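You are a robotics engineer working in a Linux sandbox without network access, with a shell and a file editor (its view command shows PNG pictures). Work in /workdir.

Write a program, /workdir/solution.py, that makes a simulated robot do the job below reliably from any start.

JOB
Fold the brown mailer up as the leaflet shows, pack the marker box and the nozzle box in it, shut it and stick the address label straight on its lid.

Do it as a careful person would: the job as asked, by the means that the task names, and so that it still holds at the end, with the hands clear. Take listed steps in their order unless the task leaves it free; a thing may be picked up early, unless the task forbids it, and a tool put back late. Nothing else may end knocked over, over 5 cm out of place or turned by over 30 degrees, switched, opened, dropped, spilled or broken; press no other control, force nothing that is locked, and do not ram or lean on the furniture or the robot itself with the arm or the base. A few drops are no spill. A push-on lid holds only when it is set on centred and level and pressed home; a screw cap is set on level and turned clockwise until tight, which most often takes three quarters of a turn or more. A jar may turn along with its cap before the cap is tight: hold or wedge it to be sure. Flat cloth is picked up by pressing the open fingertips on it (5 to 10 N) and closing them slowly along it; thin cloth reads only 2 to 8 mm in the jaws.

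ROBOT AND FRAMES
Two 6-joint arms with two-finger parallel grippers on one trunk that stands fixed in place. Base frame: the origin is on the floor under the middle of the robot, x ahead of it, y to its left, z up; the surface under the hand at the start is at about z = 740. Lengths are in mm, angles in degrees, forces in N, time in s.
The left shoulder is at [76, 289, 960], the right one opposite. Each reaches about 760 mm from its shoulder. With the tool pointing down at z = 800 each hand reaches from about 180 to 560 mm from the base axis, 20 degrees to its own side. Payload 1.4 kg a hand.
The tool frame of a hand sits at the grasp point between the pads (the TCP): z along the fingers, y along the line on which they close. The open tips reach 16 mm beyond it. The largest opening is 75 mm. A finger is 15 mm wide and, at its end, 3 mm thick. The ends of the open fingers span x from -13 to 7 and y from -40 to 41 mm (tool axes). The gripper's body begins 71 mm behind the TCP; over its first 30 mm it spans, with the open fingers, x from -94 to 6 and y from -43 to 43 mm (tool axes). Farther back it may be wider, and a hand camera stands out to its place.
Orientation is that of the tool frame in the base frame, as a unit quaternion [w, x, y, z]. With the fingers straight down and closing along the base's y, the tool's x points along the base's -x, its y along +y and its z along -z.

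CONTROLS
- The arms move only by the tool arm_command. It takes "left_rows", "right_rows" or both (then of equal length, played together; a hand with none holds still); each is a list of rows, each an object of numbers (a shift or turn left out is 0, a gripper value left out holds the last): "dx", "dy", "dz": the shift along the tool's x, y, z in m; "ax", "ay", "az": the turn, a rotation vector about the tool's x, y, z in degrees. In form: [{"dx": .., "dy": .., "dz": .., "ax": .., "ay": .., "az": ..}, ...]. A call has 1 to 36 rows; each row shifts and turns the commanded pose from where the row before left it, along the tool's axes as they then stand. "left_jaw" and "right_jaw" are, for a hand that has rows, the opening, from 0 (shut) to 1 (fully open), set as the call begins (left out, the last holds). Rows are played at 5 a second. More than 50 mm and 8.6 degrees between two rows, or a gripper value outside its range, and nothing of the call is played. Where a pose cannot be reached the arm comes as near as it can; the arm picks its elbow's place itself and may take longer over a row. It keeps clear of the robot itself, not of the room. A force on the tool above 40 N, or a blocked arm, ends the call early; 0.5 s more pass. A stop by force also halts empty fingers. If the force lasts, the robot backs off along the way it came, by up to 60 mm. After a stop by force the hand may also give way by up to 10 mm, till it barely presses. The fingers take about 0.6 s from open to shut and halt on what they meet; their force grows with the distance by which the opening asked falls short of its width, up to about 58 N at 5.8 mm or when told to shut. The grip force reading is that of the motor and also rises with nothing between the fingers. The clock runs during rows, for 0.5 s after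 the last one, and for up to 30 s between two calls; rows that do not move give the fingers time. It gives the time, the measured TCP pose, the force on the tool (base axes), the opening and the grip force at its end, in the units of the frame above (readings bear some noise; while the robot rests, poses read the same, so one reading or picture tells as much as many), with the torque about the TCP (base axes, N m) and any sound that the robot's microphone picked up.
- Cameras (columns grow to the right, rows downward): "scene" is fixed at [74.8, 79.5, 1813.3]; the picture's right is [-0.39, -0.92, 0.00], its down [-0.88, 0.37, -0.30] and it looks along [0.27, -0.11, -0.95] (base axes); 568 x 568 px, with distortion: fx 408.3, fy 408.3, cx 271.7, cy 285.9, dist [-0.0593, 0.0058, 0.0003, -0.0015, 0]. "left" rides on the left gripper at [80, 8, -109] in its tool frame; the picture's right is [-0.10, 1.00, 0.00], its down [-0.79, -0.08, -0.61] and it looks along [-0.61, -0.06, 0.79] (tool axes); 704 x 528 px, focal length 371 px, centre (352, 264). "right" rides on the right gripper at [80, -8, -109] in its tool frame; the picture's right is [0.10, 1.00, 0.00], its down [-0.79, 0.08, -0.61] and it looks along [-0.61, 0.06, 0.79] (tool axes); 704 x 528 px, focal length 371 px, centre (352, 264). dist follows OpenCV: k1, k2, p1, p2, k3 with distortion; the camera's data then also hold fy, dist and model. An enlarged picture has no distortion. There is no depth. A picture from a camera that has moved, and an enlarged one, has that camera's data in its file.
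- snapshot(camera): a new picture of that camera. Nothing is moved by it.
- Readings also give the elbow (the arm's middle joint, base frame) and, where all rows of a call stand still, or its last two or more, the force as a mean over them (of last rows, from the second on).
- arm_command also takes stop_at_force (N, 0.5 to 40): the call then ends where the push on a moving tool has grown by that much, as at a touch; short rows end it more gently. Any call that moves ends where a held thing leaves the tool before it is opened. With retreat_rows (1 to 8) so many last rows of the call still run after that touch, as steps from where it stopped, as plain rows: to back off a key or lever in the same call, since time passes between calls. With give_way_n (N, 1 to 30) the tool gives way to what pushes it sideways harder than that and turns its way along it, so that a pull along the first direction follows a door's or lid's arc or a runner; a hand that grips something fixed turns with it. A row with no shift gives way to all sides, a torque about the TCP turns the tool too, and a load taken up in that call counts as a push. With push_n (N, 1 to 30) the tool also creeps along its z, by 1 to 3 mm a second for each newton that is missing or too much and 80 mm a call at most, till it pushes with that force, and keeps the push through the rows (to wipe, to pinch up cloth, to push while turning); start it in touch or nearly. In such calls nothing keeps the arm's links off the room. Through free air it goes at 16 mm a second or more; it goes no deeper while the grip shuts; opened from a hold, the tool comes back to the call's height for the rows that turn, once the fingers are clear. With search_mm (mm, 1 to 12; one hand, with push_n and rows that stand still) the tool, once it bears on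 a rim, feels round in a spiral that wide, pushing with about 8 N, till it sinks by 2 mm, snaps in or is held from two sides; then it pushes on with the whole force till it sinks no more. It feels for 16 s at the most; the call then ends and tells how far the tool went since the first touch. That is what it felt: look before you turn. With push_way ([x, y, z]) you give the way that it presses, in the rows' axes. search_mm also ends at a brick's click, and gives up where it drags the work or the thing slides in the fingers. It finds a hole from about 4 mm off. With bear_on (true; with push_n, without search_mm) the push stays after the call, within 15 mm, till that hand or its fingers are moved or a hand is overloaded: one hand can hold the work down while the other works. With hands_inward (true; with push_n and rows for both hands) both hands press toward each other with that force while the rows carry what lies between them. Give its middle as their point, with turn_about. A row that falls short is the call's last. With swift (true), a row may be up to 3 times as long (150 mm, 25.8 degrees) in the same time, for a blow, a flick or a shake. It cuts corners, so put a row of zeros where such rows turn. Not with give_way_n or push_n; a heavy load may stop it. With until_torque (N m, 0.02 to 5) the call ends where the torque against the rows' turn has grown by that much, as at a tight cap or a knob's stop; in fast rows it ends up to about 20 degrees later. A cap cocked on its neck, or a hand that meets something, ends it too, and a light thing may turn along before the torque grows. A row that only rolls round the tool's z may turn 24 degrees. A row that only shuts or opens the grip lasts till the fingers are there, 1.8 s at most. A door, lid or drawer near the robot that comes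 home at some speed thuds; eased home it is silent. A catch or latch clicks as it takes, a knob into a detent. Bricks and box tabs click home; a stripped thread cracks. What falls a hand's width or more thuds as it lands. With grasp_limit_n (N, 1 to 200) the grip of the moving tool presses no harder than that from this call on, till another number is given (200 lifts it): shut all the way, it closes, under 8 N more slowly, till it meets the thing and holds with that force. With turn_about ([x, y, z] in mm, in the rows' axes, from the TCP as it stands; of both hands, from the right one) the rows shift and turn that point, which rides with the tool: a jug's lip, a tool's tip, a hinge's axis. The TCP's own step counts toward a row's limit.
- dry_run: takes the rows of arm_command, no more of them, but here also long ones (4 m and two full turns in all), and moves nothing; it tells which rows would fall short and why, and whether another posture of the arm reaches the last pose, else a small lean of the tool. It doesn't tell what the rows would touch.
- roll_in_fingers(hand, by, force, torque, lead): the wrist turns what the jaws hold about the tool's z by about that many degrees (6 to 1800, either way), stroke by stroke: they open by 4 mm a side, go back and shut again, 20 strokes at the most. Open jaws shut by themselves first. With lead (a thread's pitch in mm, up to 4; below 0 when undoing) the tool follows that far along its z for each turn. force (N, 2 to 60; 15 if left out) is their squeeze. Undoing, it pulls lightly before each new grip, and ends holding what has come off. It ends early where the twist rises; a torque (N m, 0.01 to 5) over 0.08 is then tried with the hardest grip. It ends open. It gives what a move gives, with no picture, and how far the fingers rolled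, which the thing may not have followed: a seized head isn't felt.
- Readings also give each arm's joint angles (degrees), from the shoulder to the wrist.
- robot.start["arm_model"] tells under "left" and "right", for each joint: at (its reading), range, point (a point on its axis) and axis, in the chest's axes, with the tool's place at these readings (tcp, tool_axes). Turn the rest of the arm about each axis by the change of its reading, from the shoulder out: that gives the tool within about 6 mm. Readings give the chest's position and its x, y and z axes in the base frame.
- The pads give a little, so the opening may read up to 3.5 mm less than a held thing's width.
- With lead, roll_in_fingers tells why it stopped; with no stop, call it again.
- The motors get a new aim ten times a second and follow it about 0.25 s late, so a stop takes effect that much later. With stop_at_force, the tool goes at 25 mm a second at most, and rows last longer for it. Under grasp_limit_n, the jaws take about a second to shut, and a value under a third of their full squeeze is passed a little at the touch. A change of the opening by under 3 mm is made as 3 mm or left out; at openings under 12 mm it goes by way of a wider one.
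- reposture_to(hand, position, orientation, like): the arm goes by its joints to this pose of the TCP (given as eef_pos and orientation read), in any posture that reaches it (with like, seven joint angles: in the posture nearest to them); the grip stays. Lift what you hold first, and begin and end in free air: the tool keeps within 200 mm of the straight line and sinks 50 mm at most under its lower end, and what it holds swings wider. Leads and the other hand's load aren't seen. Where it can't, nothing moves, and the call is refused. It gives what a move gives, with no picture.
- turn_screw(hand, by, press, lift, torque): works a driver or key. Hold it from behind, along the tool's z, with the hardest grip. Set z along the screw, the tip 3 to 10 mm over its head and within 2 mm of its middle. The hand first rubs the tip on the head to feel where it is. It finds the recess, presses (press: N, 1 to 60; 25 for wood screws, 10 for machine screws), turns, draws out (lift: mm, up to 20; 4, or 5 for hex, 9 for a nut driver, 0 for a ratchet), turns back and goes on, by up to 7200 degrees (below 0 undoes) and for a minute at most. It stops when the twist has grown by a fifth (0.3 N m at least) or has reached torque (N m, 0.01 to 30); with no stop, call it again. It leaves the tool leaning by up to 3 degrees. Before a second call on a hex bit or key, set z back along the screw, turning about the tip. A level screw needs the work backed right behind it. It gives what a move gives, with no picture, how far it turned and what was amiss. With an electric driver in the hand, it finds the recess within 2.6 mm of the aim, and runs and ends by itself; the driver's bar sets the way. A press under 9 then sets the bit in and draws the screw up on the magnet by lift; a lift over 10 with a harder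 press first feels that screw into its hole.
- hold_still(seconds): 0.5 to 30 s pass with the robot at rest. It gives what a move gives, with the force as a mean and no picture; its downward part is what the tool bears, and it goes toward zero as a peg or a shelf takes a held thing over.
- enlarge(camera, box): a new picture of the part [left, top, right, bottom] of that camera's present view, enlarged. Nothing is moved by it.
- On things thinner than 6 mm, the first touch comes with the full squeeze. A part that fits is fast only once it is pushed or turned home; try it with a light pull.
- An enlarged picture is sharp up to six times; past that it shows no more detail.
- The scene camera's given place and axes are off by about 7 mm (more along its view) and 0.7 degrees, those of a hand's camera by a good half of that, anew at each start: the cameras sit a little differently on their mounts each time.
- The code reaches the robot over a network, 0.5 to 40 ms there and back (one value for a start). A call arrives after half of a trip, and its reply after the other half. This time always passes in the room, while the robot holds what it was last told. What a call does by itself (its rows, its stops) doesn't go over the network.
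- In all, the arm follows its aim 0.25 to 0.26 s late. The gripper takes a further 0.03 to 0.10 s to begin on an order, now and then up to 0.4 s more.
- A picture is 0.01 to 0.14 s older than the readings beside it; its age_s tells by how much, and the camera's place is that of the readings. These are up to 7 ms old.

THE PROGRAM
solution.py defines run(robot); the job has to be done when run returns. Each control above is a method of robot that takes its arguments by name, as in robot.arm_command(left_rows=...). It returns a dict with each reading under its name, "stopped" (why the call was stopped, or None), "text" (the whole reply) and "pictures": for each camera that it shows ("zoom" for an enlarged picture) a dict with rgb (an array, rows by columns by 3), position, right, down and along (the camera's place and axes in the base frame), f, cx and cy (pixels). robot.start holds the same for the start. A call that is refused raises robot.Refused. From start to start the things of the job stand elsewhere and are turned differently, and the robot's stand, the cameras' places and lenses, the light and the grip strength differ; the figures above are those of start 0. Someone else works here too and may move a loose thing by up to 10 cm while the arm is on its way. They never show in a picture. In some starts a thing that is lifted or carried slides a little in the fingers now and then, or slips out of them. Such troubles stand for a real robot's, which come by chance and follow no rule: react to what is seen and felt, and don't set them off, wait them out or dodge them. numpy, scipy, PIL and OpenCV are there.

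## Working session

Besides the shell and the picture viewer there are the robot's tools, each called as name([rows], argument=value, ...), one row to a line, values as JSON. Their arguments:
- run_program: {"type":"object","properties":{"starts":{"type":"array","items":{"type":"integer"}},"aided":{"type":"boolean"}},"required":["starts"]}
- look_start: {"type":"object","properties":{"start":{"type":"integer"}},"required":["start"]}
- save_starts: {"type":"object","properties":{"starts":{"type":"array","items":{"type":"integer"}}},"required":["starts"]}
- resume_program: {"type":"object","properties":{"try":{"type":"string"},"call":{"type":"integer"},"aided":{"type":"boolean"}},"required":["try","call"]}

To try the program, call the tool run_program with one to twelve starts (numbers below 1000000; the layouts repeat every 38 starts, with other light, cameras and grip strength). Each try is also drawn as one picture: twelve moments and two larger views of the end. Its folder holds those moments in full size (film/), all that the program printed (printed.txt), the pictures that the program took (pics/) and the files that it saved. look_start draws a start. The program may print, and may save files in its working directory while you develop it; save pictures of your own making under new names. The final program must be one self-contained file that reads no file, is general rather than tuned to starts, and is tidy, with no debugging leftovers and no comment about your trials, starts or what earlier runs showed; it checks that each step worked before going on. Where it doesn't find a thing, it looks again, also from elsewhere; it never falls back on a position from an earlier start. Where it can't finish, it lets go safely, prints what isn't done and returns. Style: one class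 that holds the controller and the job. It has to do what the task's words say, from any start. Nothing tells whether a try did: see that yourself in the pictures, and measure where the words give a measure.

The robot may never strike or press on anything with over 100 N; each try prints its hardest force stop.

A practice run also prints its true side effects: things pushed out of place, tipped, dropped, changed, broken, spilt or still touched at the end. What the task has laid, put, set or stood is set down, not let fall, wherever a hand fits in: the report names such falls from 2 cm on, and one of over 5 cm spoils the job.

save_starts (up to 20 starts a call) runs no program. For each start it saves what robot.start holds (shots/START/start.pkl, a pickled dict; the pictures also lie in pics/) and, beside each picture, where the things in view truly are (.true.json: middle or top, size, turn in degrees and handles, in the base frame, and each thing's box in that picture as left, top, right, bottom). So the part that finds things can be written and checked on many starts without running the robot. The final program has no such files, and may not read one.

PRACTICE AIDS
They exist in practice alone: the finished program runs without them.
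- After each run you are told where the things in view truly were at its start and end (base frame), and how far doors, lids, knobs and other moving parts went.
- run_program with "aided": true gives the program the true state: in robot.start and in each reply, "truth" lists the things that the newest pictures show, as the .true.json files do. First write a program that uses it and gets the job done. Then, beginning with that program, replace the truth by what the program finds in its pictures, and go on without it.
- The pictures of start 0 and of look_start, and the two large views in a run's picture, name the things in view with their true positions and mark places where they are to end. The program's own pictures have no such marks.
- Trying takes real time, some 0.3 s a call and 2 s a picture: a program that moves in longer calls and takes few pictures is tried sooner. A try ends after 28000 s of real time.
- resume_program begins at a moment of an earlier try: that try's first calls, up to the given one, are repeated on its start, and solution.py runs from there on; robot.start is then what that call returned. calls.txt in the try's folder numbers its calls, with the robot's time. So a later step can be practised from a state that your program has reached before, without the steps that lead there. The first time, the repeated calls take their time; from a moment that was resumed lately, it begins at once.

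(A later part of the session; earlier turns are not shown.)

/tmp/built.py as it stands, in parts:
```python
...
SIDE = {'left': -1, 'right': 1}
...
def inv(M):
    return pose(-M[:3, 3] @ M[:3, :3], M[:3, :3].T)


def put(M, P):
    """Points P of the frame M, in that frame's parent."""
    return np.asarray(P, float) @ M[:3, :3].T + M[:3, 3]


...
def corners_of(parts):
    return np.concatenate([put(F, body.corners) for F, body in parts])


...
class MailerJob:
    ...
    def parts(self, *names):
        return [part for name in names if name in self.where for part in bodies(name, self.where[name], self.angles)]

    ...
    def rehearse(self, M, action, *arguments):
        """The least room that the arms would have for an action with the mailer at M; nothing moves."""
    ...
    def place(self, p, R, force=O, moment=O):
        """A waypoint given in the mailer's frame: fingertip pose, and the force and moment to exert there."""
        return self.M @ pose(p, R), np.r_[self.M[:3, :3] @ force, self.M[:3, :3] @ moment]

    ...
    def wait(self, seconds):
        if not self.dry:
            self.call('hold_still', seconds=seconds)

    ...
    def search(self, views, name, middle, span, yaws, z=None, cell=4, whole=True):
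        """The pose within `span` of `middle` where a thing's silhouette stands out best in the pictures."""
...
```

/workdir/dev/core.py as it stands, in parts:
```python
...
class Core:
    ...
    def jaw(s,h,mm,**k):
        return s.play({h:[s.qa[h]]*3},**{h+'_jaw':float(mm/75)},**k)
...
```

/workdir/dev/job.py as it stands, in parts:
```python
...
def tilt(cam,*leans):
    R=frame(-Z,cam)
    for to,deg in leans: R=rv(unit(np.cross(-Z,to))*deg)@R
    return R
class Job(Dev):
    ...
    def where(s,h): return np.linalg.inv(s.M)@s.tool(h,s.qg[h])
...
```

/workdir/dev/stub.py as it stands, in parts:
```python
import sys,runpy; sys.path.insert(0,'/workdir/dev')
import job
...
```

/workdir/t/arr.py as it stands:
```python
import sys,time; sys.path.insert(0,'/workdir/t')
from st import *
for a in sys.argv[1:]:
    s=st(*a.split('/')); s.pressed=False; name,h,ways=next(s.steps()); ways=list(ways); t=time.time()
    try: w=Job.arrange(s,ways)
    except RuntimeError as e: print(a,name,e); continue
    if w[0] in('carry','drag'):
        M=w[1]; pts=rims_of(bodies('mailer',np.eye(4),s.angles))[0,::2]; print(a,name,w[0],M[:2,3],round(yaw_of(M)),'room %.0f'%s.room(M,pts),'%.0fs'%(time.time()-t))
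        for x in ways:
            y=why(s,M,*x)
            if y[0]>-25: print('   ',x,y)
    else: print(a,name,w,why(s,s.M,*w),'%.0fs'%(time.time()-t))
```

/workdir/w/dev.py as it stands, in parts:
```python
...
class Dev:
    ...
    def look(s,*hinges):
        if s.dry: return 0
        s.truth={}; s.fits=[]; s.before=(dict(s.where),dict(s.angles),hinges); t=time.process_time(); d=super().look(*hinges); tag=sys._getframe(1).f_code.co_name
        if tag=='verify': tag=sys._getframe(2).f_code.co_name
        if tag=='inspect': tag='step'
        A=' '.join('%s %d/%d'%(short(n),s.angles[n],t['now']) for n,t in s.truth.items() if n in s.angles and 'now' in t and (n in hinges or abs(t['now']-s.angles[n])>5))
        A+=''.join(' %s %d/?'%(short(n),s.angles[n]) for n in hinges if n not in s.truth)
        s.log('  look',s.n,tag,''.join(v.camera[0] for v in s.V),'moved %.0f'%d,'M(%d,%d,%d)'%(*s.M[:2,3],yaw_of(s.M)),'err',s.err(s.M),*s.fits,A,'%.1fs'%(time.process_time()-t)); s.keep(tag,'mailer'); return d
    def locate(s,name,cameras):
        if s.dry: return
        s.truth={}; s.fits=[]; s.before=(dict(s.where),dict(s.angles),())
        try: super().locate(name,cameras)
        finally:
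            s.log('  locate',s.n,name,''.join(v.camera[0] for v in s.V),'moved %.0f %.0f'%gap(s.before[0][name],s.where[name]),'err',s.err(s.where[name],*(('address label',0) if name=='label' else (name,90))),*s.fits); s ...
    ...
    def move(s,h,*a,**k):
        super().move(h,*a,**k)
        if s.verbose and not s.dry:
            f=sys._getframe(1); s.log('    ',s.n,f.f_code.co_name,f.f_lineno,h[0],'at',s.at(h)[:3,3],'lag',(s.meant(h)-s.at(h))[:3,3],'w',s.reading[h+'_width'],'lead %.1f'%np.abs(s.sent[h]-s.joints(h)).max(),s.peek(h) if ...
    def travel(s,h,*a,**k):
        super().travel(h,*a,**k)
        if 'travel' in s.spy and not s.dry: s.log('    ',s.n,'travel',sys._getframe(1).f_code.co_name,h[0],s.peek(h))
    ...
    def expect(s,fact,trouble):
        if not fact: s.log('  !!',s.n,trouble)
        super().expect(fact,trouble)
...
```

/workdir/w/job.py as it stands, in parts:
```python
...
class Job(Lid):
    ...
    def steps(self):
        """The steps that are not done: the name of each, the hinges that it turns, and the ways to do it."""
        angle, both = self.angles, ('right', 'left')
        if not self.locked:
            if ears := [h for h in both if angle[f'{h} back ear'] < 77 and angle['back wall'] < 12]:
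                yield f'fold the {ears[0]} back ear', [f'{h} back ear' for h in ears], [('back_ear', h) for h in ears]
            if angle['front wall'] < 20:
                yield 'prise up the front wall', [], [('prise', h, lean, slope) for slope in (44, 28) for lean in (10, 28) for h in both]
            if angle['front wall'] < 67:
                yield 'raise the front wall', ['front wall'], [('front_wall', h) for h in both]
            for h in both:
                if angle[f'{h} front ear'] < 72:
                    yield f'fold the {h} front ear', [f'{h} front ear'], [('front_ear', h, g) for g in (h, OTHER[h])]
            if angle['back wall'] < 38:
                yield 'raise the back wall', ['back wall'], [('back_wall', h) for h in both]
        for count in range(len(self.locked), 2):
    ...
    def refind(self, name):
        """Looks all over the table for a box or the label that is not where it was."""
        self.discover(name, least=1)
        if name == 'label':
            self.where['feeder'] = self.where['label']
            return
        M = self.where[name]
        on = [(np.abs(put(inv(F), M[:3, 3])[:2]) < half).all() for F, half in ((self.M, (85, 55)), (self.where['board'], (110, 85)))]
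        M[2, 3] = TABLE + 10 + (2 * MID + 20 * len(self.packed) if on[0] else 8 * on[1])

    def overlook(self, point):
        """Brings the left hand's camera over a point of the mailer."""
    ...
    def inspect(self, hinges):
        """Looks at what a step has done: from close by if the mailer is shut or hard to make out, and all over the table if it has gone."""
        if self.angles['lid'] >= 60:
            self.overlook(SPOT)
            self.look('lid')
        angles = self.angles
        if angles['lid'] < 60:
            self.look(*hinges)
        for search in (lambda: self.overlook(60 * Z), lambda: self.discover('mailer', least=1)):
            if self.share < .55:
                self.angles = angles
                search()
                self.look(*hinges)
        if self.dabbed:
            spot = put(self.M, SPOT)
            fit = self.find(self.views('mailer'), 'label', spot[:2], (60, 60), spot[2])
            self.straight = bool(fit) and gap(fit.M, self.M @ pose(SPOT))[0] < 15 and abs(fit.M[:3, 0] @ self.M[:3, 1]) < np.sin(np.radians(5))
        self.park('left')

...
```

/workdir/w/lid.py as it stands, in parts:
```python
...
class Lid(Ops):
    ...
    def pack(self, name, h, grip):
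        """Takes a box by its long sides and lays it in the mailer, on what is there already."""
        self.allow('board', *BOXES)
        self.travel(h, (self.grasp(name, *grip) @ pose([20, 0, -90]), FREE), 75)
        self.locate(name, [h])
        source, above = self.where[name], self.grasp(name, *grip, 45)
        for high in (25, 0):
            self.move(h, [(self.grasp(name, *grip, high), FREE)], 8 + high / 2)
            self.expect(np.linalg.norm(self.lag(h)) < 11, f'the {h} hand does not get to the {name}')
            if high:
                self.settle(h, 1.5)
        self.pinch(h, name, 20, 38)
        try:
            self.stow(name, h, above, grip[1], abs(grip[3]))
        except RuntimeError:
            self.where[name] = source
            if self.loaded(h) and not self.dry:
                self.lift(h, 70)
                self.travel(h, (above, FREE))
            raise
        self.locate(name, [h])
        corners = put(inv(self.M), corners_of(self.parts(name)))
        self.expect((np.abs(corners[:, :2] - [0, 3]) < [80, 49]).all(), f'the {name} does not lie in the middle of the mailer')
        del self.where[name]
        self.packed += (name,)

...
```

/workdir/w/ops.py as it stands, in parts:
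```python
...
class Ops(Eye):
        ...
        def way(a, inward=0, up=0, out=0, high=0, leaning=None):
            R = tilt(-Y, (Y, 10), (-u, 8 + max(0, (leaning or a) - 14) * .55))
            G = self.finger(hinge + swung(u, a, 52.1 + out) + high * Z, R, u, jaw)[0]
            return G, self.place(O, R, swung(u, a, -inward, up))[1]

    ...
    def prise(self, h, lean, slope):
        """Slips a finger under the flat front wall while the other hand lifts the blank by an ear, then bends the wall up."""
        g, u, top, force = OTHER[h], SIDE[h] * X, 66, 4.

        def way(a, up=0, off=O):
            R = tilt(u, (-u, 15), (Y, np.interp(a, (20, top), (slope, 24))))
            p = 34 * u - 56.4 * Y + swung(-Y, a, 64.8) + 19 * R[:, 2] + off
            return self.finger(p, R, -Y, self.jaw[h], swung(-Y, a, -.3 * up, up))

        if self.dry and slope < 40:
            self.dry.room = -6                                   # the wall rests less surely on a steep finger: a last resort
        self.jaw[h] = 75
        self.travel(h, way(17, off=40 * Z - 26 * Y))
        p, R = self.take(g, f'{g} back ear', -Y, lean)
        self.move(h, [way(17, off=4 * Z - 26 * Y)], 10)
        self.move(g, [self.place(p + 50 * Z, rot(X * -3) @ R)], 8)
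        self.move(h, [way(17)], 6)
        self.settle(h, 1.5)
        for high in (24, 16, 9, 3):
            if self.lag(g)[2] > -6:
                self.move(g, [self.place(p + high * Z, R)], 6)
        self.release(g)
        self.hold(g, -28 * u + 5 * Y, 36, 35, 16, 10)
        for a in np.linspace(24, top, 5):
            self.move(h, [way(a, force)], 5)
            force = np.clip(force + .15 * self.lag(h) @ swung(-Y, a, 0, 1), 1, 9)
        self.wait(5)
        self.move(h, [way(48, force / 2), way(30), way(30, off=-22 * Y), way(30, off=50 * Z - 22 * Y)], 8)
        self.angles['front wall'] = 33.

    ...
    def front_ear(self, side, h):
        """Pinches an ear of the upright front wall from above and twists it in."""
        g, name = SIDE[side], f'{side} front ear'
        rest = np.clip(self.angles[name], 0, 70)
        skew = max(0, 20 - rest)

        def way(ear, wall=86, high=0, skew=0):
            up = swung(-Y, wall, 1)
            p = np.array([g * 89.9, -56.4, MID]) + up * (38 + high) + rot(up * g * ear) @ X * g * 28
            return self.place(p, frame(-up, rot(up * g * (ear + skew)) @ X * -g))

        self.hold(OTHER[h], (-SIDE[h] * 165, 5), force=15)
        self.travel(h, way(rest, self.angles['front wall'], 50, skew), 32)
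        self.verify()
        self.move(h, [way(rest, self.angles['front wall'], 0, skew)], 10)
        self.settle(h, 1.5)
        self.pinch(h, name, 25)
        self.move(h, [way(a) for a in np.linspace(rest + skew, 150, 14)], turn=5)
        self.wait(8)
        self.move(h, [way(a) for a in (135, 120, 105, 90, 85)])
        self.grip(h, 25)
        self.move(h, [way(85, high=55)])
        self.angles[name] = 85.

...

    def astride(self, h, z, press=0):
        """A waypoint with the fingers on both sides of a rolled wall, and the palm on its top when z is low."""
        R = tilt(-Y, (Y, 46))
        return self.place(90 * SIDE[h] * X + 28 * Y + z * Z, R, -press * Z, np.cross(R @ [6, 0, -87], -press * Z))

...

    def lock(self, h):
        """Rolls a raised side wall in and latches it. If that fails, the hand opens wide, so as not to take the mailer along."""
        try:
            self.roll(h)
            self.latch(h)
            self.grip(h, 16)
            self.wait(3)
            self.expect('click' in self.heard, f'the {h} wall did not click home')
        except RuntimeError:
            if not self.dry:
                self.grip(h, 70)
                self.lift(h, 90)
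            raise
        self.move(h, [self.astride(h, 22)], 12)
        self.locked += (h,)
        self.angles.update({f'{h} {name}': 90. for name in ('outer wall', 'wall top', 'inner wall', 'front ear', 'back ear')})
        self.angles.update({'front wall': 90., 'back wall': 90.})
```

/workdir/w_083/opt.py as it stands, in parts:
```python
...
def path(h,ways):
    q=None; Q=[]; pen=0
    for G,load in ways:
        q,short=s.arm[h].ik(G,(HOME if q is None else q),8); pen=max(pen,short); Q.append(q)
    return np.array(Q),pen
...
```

```bash
cd /workdir; grep -lE "tab x" runs/0[678]*/log.txt | tr '\n' ' '; for f in $(grep -lE "tab x" runs/07[2-9]*/log.txt | head -8); do echo "--- $f"; grep -E "^== .*side|tab x|click" $f | sed -E 's/ at \[[^]]*\] lag \[[^]]*\]//; s/lead [0-9.]+//; s/\|[^[]*\[/[/' | cut -c1-150 | tail -22; done
```

```text
runs/070_start13/log.txt runs/071_start13/log.txt runs/072_start13/log.txt runs/073_start13/log.txt runs/074_start13/log.txt runs/075_start13/log.txt runs/077_start44/log.txt runs/078_start44/log.txt runs/079_start44/log.txt runs/080_start44/log.txt --- runs/072_start13/log.txt
== 374 lock the first side wall t=604 real=1 cpu=0
     397 latch 281 l w 28.1  z47.2 [88.0 77.7 62.3 tab x45.0 z19.4] M(8,-5,0;-0.2,0)
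     399 latch 282 l w 27.9  z30.3 [88.8 78.6 81.9 tab x64.7 z6.6] M(8,-5,0;-0.2,0)
     401 latch 283 l w 27.9  z13.8 [89.1 76.9 92.7 tab x74.8 z3.8] M(8,-5,0;-0.2,0)
     404 latch 286 l w 13.1  z21.4 [89.7 69.6 106.5 tab x82.4 z3.5] M(2,3,0;-4.2,0)
     406 latch 288 l w 13.3  z19.7 [89.7 69.6 106.5 tab x82.4 z3.5] M(1,3,0;-4.2,0)
  grip 409 l 11.5 -> 12.3 z19.3 [89.8 68.8 108.3 tab x83.5 z3.5] M(1,4,0;-4.2,0)
     411 latch 292 l w 12.0  z10.2 [90.4 68.9 108.5 tab x83.9 z3.4] M(1,4,0;-4.2,0)
     415 latch 288 l w 11.4  z15.6 [89.8 69.4 108.8 tab x84.8 z3.4] M(1,4,1;-4.2,0)
  grip 418 l 11 -> 10.8 z16.1 [89.9 69.2 109.7 tab x85.6 z3.3] M(1,4,1;-4.2,0)
     420 latch 292 l w 11.0  z10.2 [89.9 69.3 109.6 tab x85.6 z3.3] M(1,4,0;-4.2,0)
     422 latch 288 l w 10.8  z15.8 [89.9 69.2 109.8 tab x85.7 z3.3] M(1,4,1;-4.2,0)
  grip 425 l 10.5 -> 10.8 z18.2 [89.9 69.0 110.2 tab x85.9 z3.4] M(1,4,1;-4.2,0)
  >> 427 heard: click, click
     427 latch 292 l w 10.6  z9.2 [89.8 80.2 100.1 tab x86.8 z2.1] M(1,4,0;-4.2,0)
     429 latch 295 l w 10.6  z16.6 [89.7 81.2 99.0 tab x86.7 z2.0] M(1,4,2;-4.2,1)
== 441 lock the second side wall t=698 real=275 cpu=3
== 465 lock the second side wall t=737 real=381 cpu=17
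--- runs/073_start13/log.txt
  grip 417 l 10.7 -> 11.0 z19.6 [89.8 74.5 104.9 tab x86.0 z2.7] M(6,-5,1;2.8,0)
  >> 419 heard: click, click
     419 latch 289 l w 10.6  z7.5 [89.6 88.9 91.3 tab x86.6 z1.1] M(6,-5,0;2.8,0)
  grip 421 l 16 -> 15.6 z7.5 [89.5 88.8 90.5 tab x85.6 z1.1] M(6,-5,0;2.8,0)
     424 latch 294 l w 15.8  z20.1 [89.6 88.6 90.8 tab x85.7 z1.1] M(5,-5,1;1.8,0)
== 436 lock the second side wall t=700 real=294 cpu=2
== 455 lock the second side wall t=727 real=344 cpu=8
     482 latch 287 r w 18.6  z25.8 [90.0 87.0 93.5 tab x87.0 z1.3] [89.3 86.4 79.1 tab x70.0 z3.7] M(-3,-0,0;-0.1,0)
  grip 484 r 10.3 -> 17.1 z26.0 [90.0 87.0 93.5 tab x87.0 z1.3] [89.9 81.0 86.2 tab x72.0 z3.6] M(-3,-0,0;0.9,0)
     486 latch 289 r w 15.8  z17.9 [90.0 87.0 93.5 tab x87.0 z1.3] [89.9 76.9 92.5 tab x74.5 z3.6] M(-3,-0,0;0.9,0)
     488 latch 287 r w 16.5  z23.0 [90.1 87.0 93.5 tab x87.0 z1.2] [89.2 77.1 93.1 tab x75.4 z3.6] M(-3,-0,0;0.9,0)
  >> 490 heard: click, click | stopped in row 2 (right hand): the held thing left the tool; the commanded pose is now the measured one
  grip 492 r 9.8 -> 8.7 z22.1 [89.9 86.9 93.5 tab x86.9 z1.3] [89.7 81.5 98.9 tab x86.9 z1.9] M(-2,0,0;0.9,0)
     494 latch 289 r w 8.7  z15.5 [89.9 86.9 93.5 tab x86.9 z1.3] [89.7 81.8 98.6 tab x86.9 z1.9] M(-2,0,0;0.9,0)
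  grip 496 r 16 -> 16.1 z5.9 [90.0 86.9 93.6 tab x87.0 z1.3] [90.2 94.3 85.7 tab x86.4 z0.4] M(-2,0,0;0.9,0)
     499 latch 294 r w 15.8  z18.8 [90.0 86.9 93.5 tab x86.9 z1.3] [89.6 93.6 85.8 tab x85.7 z0.5] M(-2,0,0;0.9,0)
     517 stow 43 l w 46.9  z87.4 [89.6 88.4 91.0 tab x85.7 z1.1] M(1,-0,0;-0.1,0)
     522 stow 45 l w 46.9  z87.4 [89.6 88.4 91.0 tab x85.7 z1.1] M(2,-0,0;-0.0,0)
     525 stow 48 l w 46.9  z82.3 [89.6 88.4 91.0 tab x85.7 z1.1] M(2,-0,0;-0.0,0)
     529 stow 50 l w 46.9  z25.8 [89.6 88.4 91.0 tab x85.7 z1.1] [89.6 93.6 85.8 tab x85.7 z0.5] M(4,0,0;-0.0,0)
  grip 531 l 58.9 -> 58.9 z3.3 [89.6 88.3 91.1 tab x85.7 z1.2] M(2,-9,0;2.0,0)
     533 stow 52 l w 58.9  z87.7 [89.6 88.3 91.1 tab x85.7 z1.2] M(2,-9,0;2.0,0)
--- runs/074_start13/log.txt
     526 stow 52 l w 46.9  z7.1 [89.6 88.4 91.0 tab x85.7 z1.1] M(1,-0,0;-0.1,0)
  grip 528 l 58.9 -> 59.1 z7.6 [89.6 88.4 91.0 tab x85.7 z1.1] M(-0,-4,0;0.9,0)
     530 stow 55 l w 59.1  z101.8 [89.6 88.4 91.0 tab x85.7 z1.1] M(-0,-4,0;0.9,0)
     550 stow 52 l w 44.8  z28.5 [89.6 88.4 91.0 tab x85.7 z1.1] [89.6 93.5 85.8 tab x85.6 z0.5] M(2,-1,0;-0.9,0)
  grip 552 l 56.8 -> 56.8 z29.1 [89.6 88.4 91.0 tab x85.7 z1.1] [89.6 93.5 85.8 tab x85.6 z0.5] M(2,-1,0;-0.9,0)
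     554 stow 55 l w 56.8  z104.2 [89.6 88.4 91.0 tab x85.7 z1.1] M(2,-1,0;-0.9,0)
     671 shut 118 r w 66.3  z231.3 [89.6 93.4 86.0 tab x85.7 z0.6] M(1,-4,-0;-0.7,0)
     675 shut 120 r w 66.3  z147.4 [89.6 93.4 86.0 tab x85.7 z0.6] M(1,-4,-0;-0.7,0)
     677 shut 122 r w 38.4  z142.7 [89.6 93.4 86.0 tab x85.7 z0.6] M(-0,-1,1;-2.7,0)
     679 shut 123 r w 39.7  z119.7 [89.6 95.0 85.4 tab x86.9 z0.4] M(-12,-17,-0;-8.7,0)
     681 shut 125 r w 43.5  z114.5 [89.6 95.0 85.4 tab x86.9 z0.4] M(-12,-17,-0;-8.7,0)
     683 shut 125 r w 50.4  z107.5 [89.6 95.0 85.4 tab x86.9 z0.4] M(-12,-17,-0;-8.7,0)
     685 shut 125 r w 60.6  z97.2 [89.6 95.3 85.0 tab x86.8 z0.3] M(-12,-18,1;-8.7,0)
     687 shut 125 r w 72.2  z94.0 [89.6 95.0 85.3 tab x86.8 z0.4] M(-12,-19,-0;-8.7,0)
     689 shut 126 r w 72.4  z81.8 [89.6 95.0 85.3 tab x86.8 z0.4] M(-11,-20,-0;-8.7,0)
--- runs/075_start13/log.txt
     757 take_label 148 r w 39.5  z96.9 [89.6 94.0 85.4 tab x85.7 z0.5] M(2,-1,0;-0.1,0)
     759 take_label 150 r w 26.6  z88.7 [89.6 94.0 85.4 tab x85.7 z0.5] M(2,-1,0;-0.1,0)
     761 take_label 150 r w 13.7  z83.4 [89.6 94.0 85.4 tab x85.7 z0.5] M(2,-1,0;-0.1,0)
     763 take_label 152 r w 0.4  z78.8 [89.6 94.0 85.4 tab x85.7 z0.5] M(2,-1,0;-0.1,0)
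     766 take_label 154 r w 0.4  z185.2 [89.6 94.0 85.4 tab x85.7 z0.5] M(2,-1,0;-0.1,0)
     768 travel lay_label r z170.8 [89.6 94.0 85.4 tab x85.7 z0.5] M(2,-1,0;-0.1,0)
     770 travel lay_label l z152.1 [89.6 94.0 85.4 tab x85.7 z0.5] M(2,-1,0;-0.1,0)
     775 lay_label 171 r w 0.4  z127.1 [89.6 94.0 85.4 tab x85.7 z0.5] M(0,-2,0;-0.3,0)
     781 lay_label 173 r w 0.4  z75.6 [89.6 94.0 85.4 tab x85.7 z0.5] M(0,-2,0;-0.3,0)
     783 lay_label 174 l w 0.0  z77.6 [89.6 94.0 85.4 tab x85.7 z0.5] M(0,-1,0;-1.3,0)
     789 lay_label 176 l w 0.0  z70.0 [89.6 93.9 85.4 tab x85.6 z0.5] M(0,-2,0;-1.3,0)
     791 lay_label 178 r w 14.4  z76.0 [89.6 93.9 85.4 tab x85.6 z0.5] M(0,-2,0;-1.3,0)
     793 lay_label 179 r w 14.4  z129.7 [89.6 93.9 85.4 tab x85.6 z0.5] M(0,-2,0;-1.3,0)
     795 travel park r z189.1 [89.6 93.9 85.4 tab x85.6 z0.5] M(0,-2,0;-1.3,0)
     797 lay_label 182 l w 0.0  z79.8 [89.6 93.9 85.4 tab x85.6 z0.5] M(0,-3,0;-1.3,0)
     799 lay_label 186 l w 12.0  z82.1 [89.6 93.9 85.4 tab x85.6 z0.5] M(0,-3,0;-1.3,0)
     801 lay_label 186 l w 12.0  z81.3 [89.6 93.9 85.4 tab x85.6 z0.5] M(0,-3,0;-1.3,0)
     803 lay_label 186 l w 12.0  z76.9 [89.6 93.9 85.5 tab x85.7 z0.5] M(0,-3,0;-1.3,0)
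     805 lay_label 186 l w 12.0  z76.9 [89.6 93.9 85.5 tab x85.7 z0.5] M(0,-3,0;-1.3,0)
     807 lay_label 186 l w 12.0  z78.0 [89.6 93.9 85.5 tab x85.7 z0.5] M(0,-3,0;-1.3,0)
     809 lay_label 186 l w 12.0  z79.5 [89.6 93.9 85.5 tab x85.7 z0.5] M(0,-3,0;-1.3,0)
     811 travel park l z189.7 [89.6 93.9 85.5 tab x85.7 z0.5] M(0,-3,0;-1.3,0)
--- runs/077_start44/log.txt
== 392 lock the first side wall t=692 real=1 cpu=1
     423 roll 297 l w 25.2  z35.9 [89.4 89.0 65.2 tab x57.9 z7.9] M(5,-5,0;4.5,0)
     425 latch 305 l w 17.2  z35.2 [90.0 85.4 79.5 tab x69.3 z3.7] M(3,-2,0;2.5,0)
  grip 427 l 10.3 -> 12.6 z36.2 [90.3 72.3 99.6 tab x77.5 z3.5] M(3,-0,0;1.5,0)
     429 latch 307 l w 12.6  z29.5 [90.4 71.8 100.3 tab x77.7 z3.5] M(3,-0,0;1.5,0)
     431 latch 305 l w 16.4  z18.1 [89.4 72.0 100.8 tab x78.5 z3.7] M(2,-0,0;1.5,0)
  grip 433 l 9.8 -> 10.0 z18.6 [89.9 69.2 109.7 tab x85.6 z3.3] M(2,-0,1;1.5,0)
  >> 437 heard: click, click | stopped in row 6 (left hand): the arm was blocked; the commanded pose is now the measured one
  grip 438 l 16 -> 15.8 z15.3 [89.6 80.1 99.1 tab x85.6 z2.1] M(2,2,1;1.5,0)
     441 lock 329 l w 15.8  z14.9 [89.7 80.1 99.2 tab x85.7 z2.1] M(1,-1,1;2.5,0)
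== 454 lock the second side wall t=787 real=276 cpu=3
--- runs/078_start44/log.txt
== 392 lock the first side wall t=692 real=1 cpu=0
     421 roll 297 l w 25.2  z31.1 [88.9 88.7 68.9 tab x61.5 z6.6] M(5,-6,0;3.5,0)
  grip 425 l 16 -> 17.6 z31.1 [89.3 84.2 82.1 tab x70.9 z3.7] M(4,-4,0;1.5,0)
  !! 427 the left wall did not click home
  grip 428 l 70 -> 69.6 z31.0 [87.2 73.5 65.7 tab x44.7 z21.2] M(3,-3,0;1.5,0)
  PRINT Trouble while trying to lock the first side wall: the left wall did not click home.
== 439 lock the first side wall t=782 real=231 cpu=3
     455 roll 295 l w 26.8  z62.0 [89.8 15.8 97.5 tab x31.3 z47.3] M(2,6,0;-2.2,0)
     458 roll 297 l w 26.4  z61.7 [89.8 22.2 91.6 tab x30.8 z46.5] M(-2,18,0;-9.2,0)
  grip 472 l 70 -> 69.8 z65.8 [69.5 47.4 66.4 tab x47.4 z64.7] M(1,21,0;-10.2,0)
== 486 lock the first side wall t=867 real=438 cpu=6
== 501 lock the first side wall t=889 real=483 cpu=7
     516 roll 293 l w 50.0  z51.6 [89.4 39.8 68.5 tab x27.1 z51.8] M(0,2,0;0.6,0)
     518 roll 295 l w 26.0  z63.3 [90.4 31.1 77.7 tab x27.2 z50.7] M(4,9,0;-3.4,0)
     521 roll 297 l w 25.8  z62.0 [90.4 34.7 74.1 tab x26.9 z50.5] M(-1,19,0;-9.4,0)
  grip 538 l 70 -> 69.6 z65.6 [66.7 47.1 67.0 tab x50.6 z66.5] M(0,23,0;-10.4,0)
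--- runs/079_start44/log.txt
== 392 lock the first side wall t=692 real=1 cpu=0
     415 roll 297 l w 25.2  z45.5 [89.1 81.4 65.3 tab x50.6 z13.4] M(6,-7,0;5.5,0)
     418 roll 299 l w 25.2  z29.4 [88.9 87.0 71.7 tab x62.7 z6.3] M(4,-4,0;3.5,0)
  grip 422 l 16 -> 15.4 z30.5 [89.4 76.7 93.3 tab x75.2 z3.6] M(2,-0,0;1.5,0)
  !! 424 the left wall did not click home
  grip 425 l 70 -> 70.2 z32.0 [86.7 65.5 72.0 tab x43.9 z23.8] M(2,-0,0;1.5,0)
  PRINT Trouble while trying to lock the first side wall: the left wall did not click home.
== 440 lock the first side wall t=784 real=214 cpu=5
  grip 462 l 70 -> 70.4 z49.2 [87.1 34.7 78.1 tab x31.2 z49.9] M(-2,5,0;-4.0,0)
== 474 lock the first side wall t=844 real=339 cpu=9
  grip 498 l 70 -> 69.6 z51.9 [82.9 44.1 69.1 tab x34.1 z53.2] M(2,1,0;-1.4,0)
```

```bash
cd /workdir; for k in 136 140 147 148 134 137 142 143; do echo "--- $k"; grep -B2 -A4 "heard: click" runs/085_start$k/log.txt | grep -E "latch|lock|click|grip" | sed -E 's/ +/ /g; s/stopped in row.*//' | cut -c1-110; done
```

```text
--- 136
 518 latch 1253 l at [-89. 20.5 6.3] lag [-1. 7.5 7.7] w 9.8 lead 6.8 
 519 latch 1251 l at [-86.9 27.3 15.9] lag [-3.1 0.7 3.1] w 14.7 lead 1.3 
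 >> 521 heard: click, click
 521 latch 1253 l at [-87.2 21. 6.2] lag [-2.8 7. 7.8] w 10.5 lead 7.1 
 524 lock 1274 l at [-87.6 27.1 19. ] lag [-2.4 0.9 3. ] w 15.6 lead 1.4 
 564 latch 1251 r at [83.7 27.4 23.7] lag [ 6.3 0.6 -4.7] w 15.7 lead 1.9 
 >> 566 heard: click, click
 568 latch 1253 r at [87.5 20. 3.9] lag [ 2.5 8. 10.1] w 10.1 lead 11.5 
 571 lock 1274 r at [88. 29.7 22.1] lag [ 2. -1.7 -0.1] w 16.2 lead 1.0 
--- 140
 452 latch 1253 l at [-88.2 22.8 7.4] lag [-1.8 5.2 6.6] w 10.6 lead 8.9 
 453 latch 1251 l at [-88.8 30.2 20.9] lag [-1.2 -2.2 -1.9] w 14.6 lead 0.8 
 >> 455 heard: click, click
 455 latch 1253 l at [-88.9 25.1 8.1] lag [-1.1 2.9 5.9] w 9.9 lead 10.3 
 458 lock 1274 l at [-88.7 29. 22.1] lag [-1.3 -1. -0.2] w 15.8 lead 1.1 
 517 latch 1251 r at [81.6 25.7 26.8] lag [ 8.4 2.3 -7.8] w 18.6 lead 2.1 
 >> 518 heard: click, click | 
 521 latch 1253 r at [88.3 19.9 7.9] lag [1.7 8.1 6.1] w 10.1 lead 9.1 
 524 lock 1274 r at [88.1 28.9 22.9] lag [ 1.9 -0.9 -0.9] w 16.2 lead 0.7 
--- 147
 483 latch 1253 l at [-86.7 23.1 8.2] lag [-3.3 4.9 5.8] w 9.7 lead 8.6 
 484 latch 1251 l at [-89.3 30.2 18.9] lag [-0.7 -2.2 0.1] w 14.9 lead 0.9 
 >> 486 heard: click, click
 486 latch 1253 l at [-87.4 22.6 7.3] lag [-2.6 5.4 6.7] w 10.8 lead 8.2 
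 489 lock 1274 l at [-90.4 29.4 20.5] lag [ 0.4 -1.4 1.5] w 15.7 lead 1.1 
 567 latch 1253 r at [87.1 22.8 9.1] lag [2.9 5.2 4.9] w 10.0 lead 11.0 
 568 latch 1251 r at [87.3 31.7 22. ] lag [ 2.7 -3.7 -3. ] w 15.1 lead 0.7 
 >> 570 heard: click, click
 570 latch 1253 r at [89.2 20.8 7.2] lag [0.8 7.2 6.8] w 9.5 lead 10.7 
 573 lock 1274 r at [89.9 28.5 20.2] lag [ 0.1 -0.5 1.8] w 15.4 lead 1.1 
--- 148
 444 latch 1253 l at [-88.3 19.1 5.5] lag [-1.7 8.9 8.5] w 10.8 lead 7.8 
 445 latch 1251 l at [-87.3 23.9 13.7] lag [-2.7 4.1 5.3] w 15.0 lead 1.9 
 >> 447 heard: click, click
 447 latch 1253 l at [-89.8 18.4 4.8] lag [-0.2 9.6 9.2] w 9.9 lead 7.5 
 450 lock 1274 l at [-89.2 24.9 18.2] lag [-0.8 3.1 3.8] w 15.9 lead 1.7 
 493 latch 1251 r at [84.4 25.8 25.7] lag [ 5.6 2.2 -6.7] w 17.0 lead 2.4 
 >> 494 heard: click, click | 
 497 latch 1253 r at [87.6 17.8 6.7] lag [ 2.4 10.2 7.3] w 9.9 lead 10.0 
 500 lock 1274 r at [89.1 28.8 23.1] lag [ 0.9 -0.8 -1.1] w 16.1 lead 0.6 
--- 134
 456 latch 1253 l at [-89.4 26.4 12.3] lag [-0.6 1.6 1.7] w 9.6 lead 9.3 
 457 latch 1251 l at [-86.4 30.7 22.5] lag [-3.6 -2.7 -3.5] w 14.8 lead 0.7 
 >> 459 heard: click, click
 459 latch 1253 l at [-89.9 23.8 10.3] lag [-0.1 4.2 3.7] w 10.4 lead 8.9 
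 462 lock 1274 l at [-87.1 30.1 23.9] lag [-2.9 -2.1 -1.9] w 15.6 lead 0.7 
 564 latch 1253 r at [95.2 30.6 14. ] lag [-5.2 -2.6 0. ] w 10.8 lead 7.9 
 565 latch 1251 r at [90.9 31.7 19. ] lag [-0.9 -3.7 -0. ] w 14.8 lead 2.4 
 >> 567 heard: click, click
 567 latch 1253 r at [95.3 31.3 13.9] lag [-5.3 -3.3 0.1] w 9.6 lead 7.6 
 570 lock 1274 r at [91. 31.4 22.2] lag [-1. -3.4 -0.3] w 15.6 lead 2.7 
--- 137
 428 latch 1253 l at [-84.5 21.1 8.7] lag [-5.5 6.9 5.3] w 9.6 lead 11.3 
 429 latch 1251 l at [-86. 28.3 17.8] lag [-4. -0.3 1.2] w 14.6 lead 1.3 
 >> 431 heard: click, click
 431 latch 1253 l at [-86.2 20.5 7.4] lag [-3.8 7.5 6.6] w 9.6 lead 11.0 
 434 lock 1274 l at [-87.3 29.9 23.3] lag [-2.7 -1.9 -1.3] w 15.6 lead 0.8 
 474 latch 1251 r at [81.7 26.6 25.3] lag [ 8.3 1.4 -6.3] w 16.6 lead 1.9 
 >> 475 heard: click, click | 
 478 latch 1253 r at [88.4 24.7 11.9] lag [1.6 3.3 2.1] w 10.4 lead 6.1 
 481 lock 1274 r at [87.2 29.6 23.5] lag [ 2.8 -1.6 -1.5] w 16.4 lead 0.9 
--- 142
 415 latch 1251 l at [-84. 31.3 24.6] lag [-6. -3.3 -5.6] w 15.6 lead 1.1 
 >> 419 heard: click, click
 419 latch 1253 l at [-90.3 27.8 12.6] lag [0.3 0.2 1.4] w 9.6 lead 8.2 
 422 lock 1274 l at [-88.7 29.6 22.9] lag [-1.3 -1.6 -0.9] w 15.6 lead 0.8 
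 497 latch 1253 r at [89. 22.1 11. ] lag [1. 5.9 3. ] w 8.4 lead 7.3 
 >> 498 heard: click, click
 498 latch 1251 r at [89.1 28.3 18.5] lag [ 0.9 -0.3 0.5] w 14.4 lead 0.8 
 502 latch 1253 r at [91. 23.2 7.3] lag [-1. 4.8 6.7] w 9.6 lead 7.4 
 505 lock 1274 r at [87.5 29.7 21.1] lag [ 2.5 -1.7 0.9] w 15.6 lead 1.1 
--- 143
 450 latch 1251 l at [-86.7 29. 19.4] lag [-3.3 -1. -0.4] w 15.4 lead 0.9 
 >> 454 heard: click, click
 454 latch 1253 l at [-91.4 27.2 10.2] lag [1.4 0.8 3.8] w 10.0 lead 8.2 
 457 lock 1274 l at [-89.8 29.9 20.8] lag [-0.2 -1.9 1.2] w 16.0 lead 1.1 
 518 latch 1251 r at [83.6 25.9 24.9] lag [ 6.4 2.1 -5.9] w 19.2 lead 2.0 
 >> 520 heard: click, click
 522 latch 1253 r at [89.6 20.9 8.2] lag [0.4 7.1 5.8] w 10.6 lead 9.6 
 525 lock 1274 r at [89.3 29.8 21.3] lag [ 0.7 -1.8 0.7] w 15.6 lead 1.1 
```

```bash
cd /workdir; export OPENBLAS_NUM_THREADS=1; rm -rf w_085; cp -r w w_085; python - <<'E'
import sys; sys.path.insert(0,'/workdir/dev'); from ed import *
# front wall seen edge-on; wider jaw over the ear
sub('ops.py',"self.travel(h, way(rest, self.angles['front wall'], 50, skew), 32)","self.travel(h, way(rest, self.angles['front wall'], 50, skew), 40)")
sub('job.py',"""                search()
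                self.look(*hinges)
""","""                search()
                self.look(*hinges)
        if 66 < self.angles['front wall'] < 80:
            self.angles['front wall'] = 80.                      # seen edge-on, an upright wall looks lower than it is
""")
# a box that is found in the mailer
sub('lid.py',"""        self.locate(name, [h])
        corners = put(inv(self.M), corners_of(self.parts(name)))
        self.expect((np.abs(corners[:, :2] - [0, 3]) < [80, 49]).all(), f'the {name} does not lie in the middle of the mailer')
        del self.where[name]
        self.packed += (name,)
""","""        self.locate(name, [h])
        self.expect(self.tick_off(name), f'the {name} does not lie in the middle of the mailer')

    def tick_off(self, name, slack=0):
        \"\"\"Counts a box as packed if it leaves room for the wings and the tuck flap.\"\"\"
        corners = put(inv(self.M), corners_of(self.parts(name)))
        if (np.abs(corners[:, :2] - [0, 3]) < np.add([80, 49], slack)).all():
            del self.where[name]
            self.packed += (name,)
        return name in self.packed
""")
sub('job.py',"""if on[0] else 8 * on[1])
""","""if on[0] else 8 * on[1])
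        self.tick_off(name, 12)
""")
# level the first wall's top
sub('ops.py','''    def astride(self, h, z, press=0):
        """A waypoint with the fingers on both sides of a rolled wall, and the palm on its top when z is low."""
        R = tilt(-Y, (Y, 46))
        return self.place(90 * SIDE[h] * X + 28 * Y + z * Z, R, -press * Z, np.cross(R @ [6, 0, -87], -press * Z))''','''    def astride(self, h, z, press=0, lean=46, cant=0):
        """A waypoint with the fingers on both sides of a rolled wall, and the palm on its top when z is low."""
        u = SIDE[h] * X
        R = tilt(-Y, (Y, lean), (u, cant))
        return self.place((90 + .45 * cant) * u + 28 * Y + z * Z, R, -press * Z, np.cross(R @ [6, 0, -87], -press * Z))''')
sub('ops.py','''    def lock(self, h):''','''    def level(self, h, lean):
        """Bears on the inner edge of a latched wall with the palm canted, so that the wall's top stays down."""
        self.jaw[h], z = 32, 13 + 1.2 * (lean - 46)
        self.move(h, [self.astride(h, z + 11, 0, lean, 10), self.astride(h, z + 3, 2, lean, 10)], 8, 3)
        self.move(h, [self.astride(h, z, 17, lean, 10)], 12)
        self.wait(8)
        self.move(h, [self.astride(h, z + 11, 0, lean, 10), self.astride(h, 26)], 12)

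    def lock(self, h):''')
sub('ops.py',"""        self.move(h, [self.astride(h, 22)], 12)
        self.locked += (h,)
        self.angles.update({f'{h} {name}': 90. for name in ('outer wall', 'wall top', 'inner wall', 'front ear', 'back ear')})
        self.angles.update({'front wall': 90., 'back wall': 90.})
""","""        self.locked += (h,)
        self.angles.update({f'{h} {name}': 90. for name in ('outer wall', 'wall top', 'inner wall', 'front ear', 'back ear')})
        self.angles.update({'front wall': 90., 'back wall': 90.})
        self.move(h, [self.astride(h, 22)], 12)
        if len(self.locked) == 1 and not self.dry:
            for lean in islice((lean for lean in (50, 46) if self.rehearse(self.M, 'level', h, lean) > -3), 1):
                self.level(h, lean)
""")
sub('job.py',"for slope in (44, 28) for lean in (10, 28) for h in both]","for slope, lean in PRISES for h in both]")
sub('job.py',"for slope, lean in PRISES for h in both]","for slope, lean in ((44, 10), (44, 28), (28, 10), (28, 28), (20, 10)) for h in both]")
sub('ops.py',"self.dry.room = -6                                   #","self.dry.room = (slope - 44) * .375                  #")
E
grep -n "prise up" w/job.py; (timeout 280 python t/arr.py 083_start146/174 > /tmp/a1.txt 2>&1 &); (timeout 280 python t/arr.py 081_start108/174 > /tmp/a2.txt 2>&1 &); sed -n '/^== 174/,$p' runs/083_start146/log.txt | cut -c1-170 | head -40
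```

```text
120:                yield 'prise up the front wall', [], [('prise', h, lean, slope) for slope, lean in ((44, 10), (44, 28), (28, 10), (28, 28), (20, 10)) for h in both]
== 174 prise up the front wall t=299 real=566 cpu=38
  way carry (380,-180,-105) right left back ear [-0. -1. -0.] 10 21s
  look 178 take slr moved 2 M(334,-122,-115) err (-1,2,-0.3) 0.93/314  0.3s
     179 take 975 r at [-89.4  86.6  26.6] lag [-1.6 -0.6  0.7] w 28.1 lead 1.0 
  grip 184 r 0 -> 2.4 
     185 carry 987 r at [-91.   88.6  30.3] lag [-0.  -2.6 -1.9] w 2.4 lead 0.6 
     186 carry 989 r at [-92.4  85.1  30.4] lag [ 1.4  0.9 -2.1] w 2.4 lead 1.1 
     191 lift 596 r at [-95.   77.7  81.2] lag [ 1.7 -1.3  1.3] w 24.2 lead 1.5 
  look 196 step slr moved 4 M(376,-178,-104) err (1,-0,-0.2) 0.98/322  0.3s
== 197 prise up the front wall t=344 real=719 cpu=60
  way carry (380,-180,-105) right left back ear [-0. -1. -0.] 10 21s
  look 201 take slr moved 2 M(377,-177,-105) err (0,1,-0.5) 0.99/277  0.2s
     202 take 975 r at [-87.9  87.7  24.8] lag [-3.1 -1.7  2.6] w 28.3 lead 0.5 
  grip 206 r 0 -> 2.4 
     207 carry 987 r at [-90.5  87.1  27.7] lag [-0.5 -1.1  0.7] w 2.4 lead 0.8 
     208 carry 989 r at [-89.6  86.8  27.5] lag [-1.3 -0.8  0.8] w 2.4 lead 0.7 
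     210 lift 596 r at [-95.1  76.1  79.5] lag [1.9 0.3 3. ] w 24.2 lead 1.0 
  look 215 step slr moved 3 M(377,-180,-105) err (0,0,-0.6) 0.98/318  0.2s
== 216 prise up the front wall t=384 real=865 cpu=81
  way prise left 10 28 16s
  look 221 take slr moved 1 M(378,-180,-105) err (0,1,-0.7) 0.98/413  0.2s
     222 take 975 r at [92.  85.2 25.6] lag [-1.8  0.8  1.8] w 27.6 lead 0.5 
  grip 224 r 0 -> 2.4 
  >> 225 left hand out of reach, approached as far as the arm can: row 1 (row 1: the arm would meet the robot's body; short by 9.0 mm and 1.0 degrees)
  PRINT Trouble while trying to prise up the front wall: the left arm was stopped: out of reach.
     226 lift 596 l at [ -27.4 -105.3  110.1] lag [2.3 0.5 6.4] w 74.6 lead 1.6 
     227 bear 965 r at [87.7 89.6 28.2] lag [ 2.5 -3.6 -0.8] w 2.4 lead 1.0 
     229 lift 596 r at [89.5 81.1 84.7] lag [ 1.  -2.1  2.3] w 16.3 lead 1.2 
  look 236 step slr moved 3 M(379,-178,-105) err (1,-0,-0.7) 0.97/312  0.2s
== 237 prise up the front wall t=428 real=944 cpu=98
  way prise left 10 28 16s
  look 242 take slr moved 1 M(380,-178,-105) err (1,1,-0.8) 0.98/409  0.3s
     243 take 975 r at [90.5 85.4 25.7] lag [-0.4  0.6  1.7] w 28.3 lead 0.6 
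  grip 245 r 0 -> 2.4 
  >> 246 left hand out of reach, approached as far as the arm can: row 2 (row 2: the arm would meet the robot's body; short by 7.0 mm and 0.0 degrees)
  PRINT Trouble while trying to prise up the front wall: the left arm was stopped: out of reach.
     247 lift 596 l at [ -31.  -105.9  102.8] lag [3.2 1.7 8.2] w 74.6 lead 1.4 
     248 bear 965 r at [90.6 87.7 27.8] lag [-0.4 -1.7 -0.4] w 2.4 lead 0.8 
     250 lift 596 r at [92.3 78.7 86.3] lag [-1.8  0.3  0.7] w 16.3 lead 1.1 
  look 257 step slr moved 1 M(380,-178,-105) err (1,-0,-0.7) 0.96/312  0.2s
```

```bash
cd /workdir; cat /tmp/a1.txt | tail -30; echo ----; cat /tmp/a2.txt | tail -30; ps aux | grep python | head
```

```text
083_start146/174 prise up the front wall carry [ 380. -180.] -105 room -3 17s
    ('prise', 'left', 10, 28) (-10, ['-3.0 cmd platform prise:119 l', '-1.0 cmd platform prise:117 l', '-1.0 goal arm prise:129 l 27 2'])
    ('prise', 'left', 28, 28) (-10, ['-3.0 cmd platform prise:119 l', '-1.0 cmd platform prise:117 l', '-1.0 goal arm prise:129 l 27 2'])
    ('prise', 'left', 10, 20) (-9, ['-1.0 cmd arm hold:29 r 28 2', '2.0 cmd arm hold:31 r 28 28', '3.0 cmd arm hold:33 r 28 28'])
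----
081_start108/174 prise up the front wall there is no place for the mailer
agent    16295  0.0  0.0   4320  2652 ?        S    14:37   0:00 grep python
```

```bash
cd /workdir; diff -r w_085 w -x __pycache__ | head -200
```

```text
diff -r -x __pycache__ w_085/job.py w/job.py
120c120
<                 yield 'prise up the front wall', [], [('prise', h, lean, slope) for slope in (44, 28) for lean in (10, 28) for h in both]
---
>                 yield 'prise up the front wall', [], [('prise', h, lean, slope) for slope, lean in ((44, 10), (44, 28), (28, 10), (28, 28), (20, 10)) for h in both]
167a168
>         self.tick_off(name, 12)
186a188,189
>         if 66 < self.angles['front wall'] < 80:
>             self.angles['front wall'] = 80.                      # seen edge-on, an upright wall looks lower than it is
diff -r -x __pycache__ w_085/lid.py w/lid.py
31a32,35
>         self.expect(self.tick_off(name), f'the {name} does not lie in the middle of the mailer')
> 
>     def tick_off(self, name, slack=0):
>         """Counts a box as packed if it leaves room for the wings and the tuck flap."""
33,35c37,40
<         self.expect((np.abs(corners[:, :2] - [0, 3]) < [80, 49]).all(), f'the {name} does not lie in the middle of the mailer')
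<         del self.where[name]
<         self.packed += (name,)
---
>         if (np.abs(corners[:, :2] - [0, 3]) < np.add([80, 49], slack)).all():
>             del self.where[name]
>             self.packed += (name,)
>         return name in self.packed
diff -r -x __pycache__ w_085/ops.py w/ops.py
115c115
<             self.dry.room = -6                                   # the wall rests less surely on a steep finger: a last resort
---
>             self.dry.room = (slope - 44) * .375                  # the wall rests less surely on a steep finger: a last resort
183c183
<         self.travel(h, way(rest, self.angles['front wall'], 50, skew), 32)
---
>         self.travel(h, way(rest, self.angles['front wall'], 50, skew), 40)
246c246
<     def astride(self, h, z, press=0):
---
>     def astride(self, h, z, press=0, lean=46, cant=0):
248,249c248,250
<         R = tilt(-Y, (Y, 46))
<         return self.place(90 * SIDE[h] * X + 28 * Y + z * Z, R, -press * Z, np.cross(R @ [6, 0, -87], -press * Z))
---
>         u = SIDE[h] * X
>         R = tilt(-Y, (Y, lean), (u, cant))
>         return self.place((90 + .45 * cant) * u + 28 * Y + z * Z, R, -press * Z, np.cross(R @ [6, 0, -87], -press * Z))
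326a328,335
>     def level(self, h, lean):
>         """Bears on the inner edge of a latched wall with the palm canted, so that the wall's top stays down."""
>         self.jaw[h], z = 32, 13 + 1.2 * (lean - 46)
>         self.move(h, [self.astride(h, z + 11, 0, lean, 10), self.astride(h, z + 3, 2, lean, 10)], 8, 3)
>         self.move(h, [self.astride(h, z, 17, lean, 10)], 12)
>         self.wait(8)
>         self.move(h, [self.astride(h, z + 11, 0, lean, 10), self.astride(h, 26)], 12)
> 
340d348
<         self.move(h, [self.astride(h, 22)], 12)
343a352,355
>         self.move(h, [self.astride(h, 22)], 12)
>         if len(self.locked) == 1 and not self.dry:
>             for lean in islice((lean for lean in (50, 46) if self.rehearse(self.M, 'level', h, lean) > -3), 1):
>                 self.level(h, lean)
```

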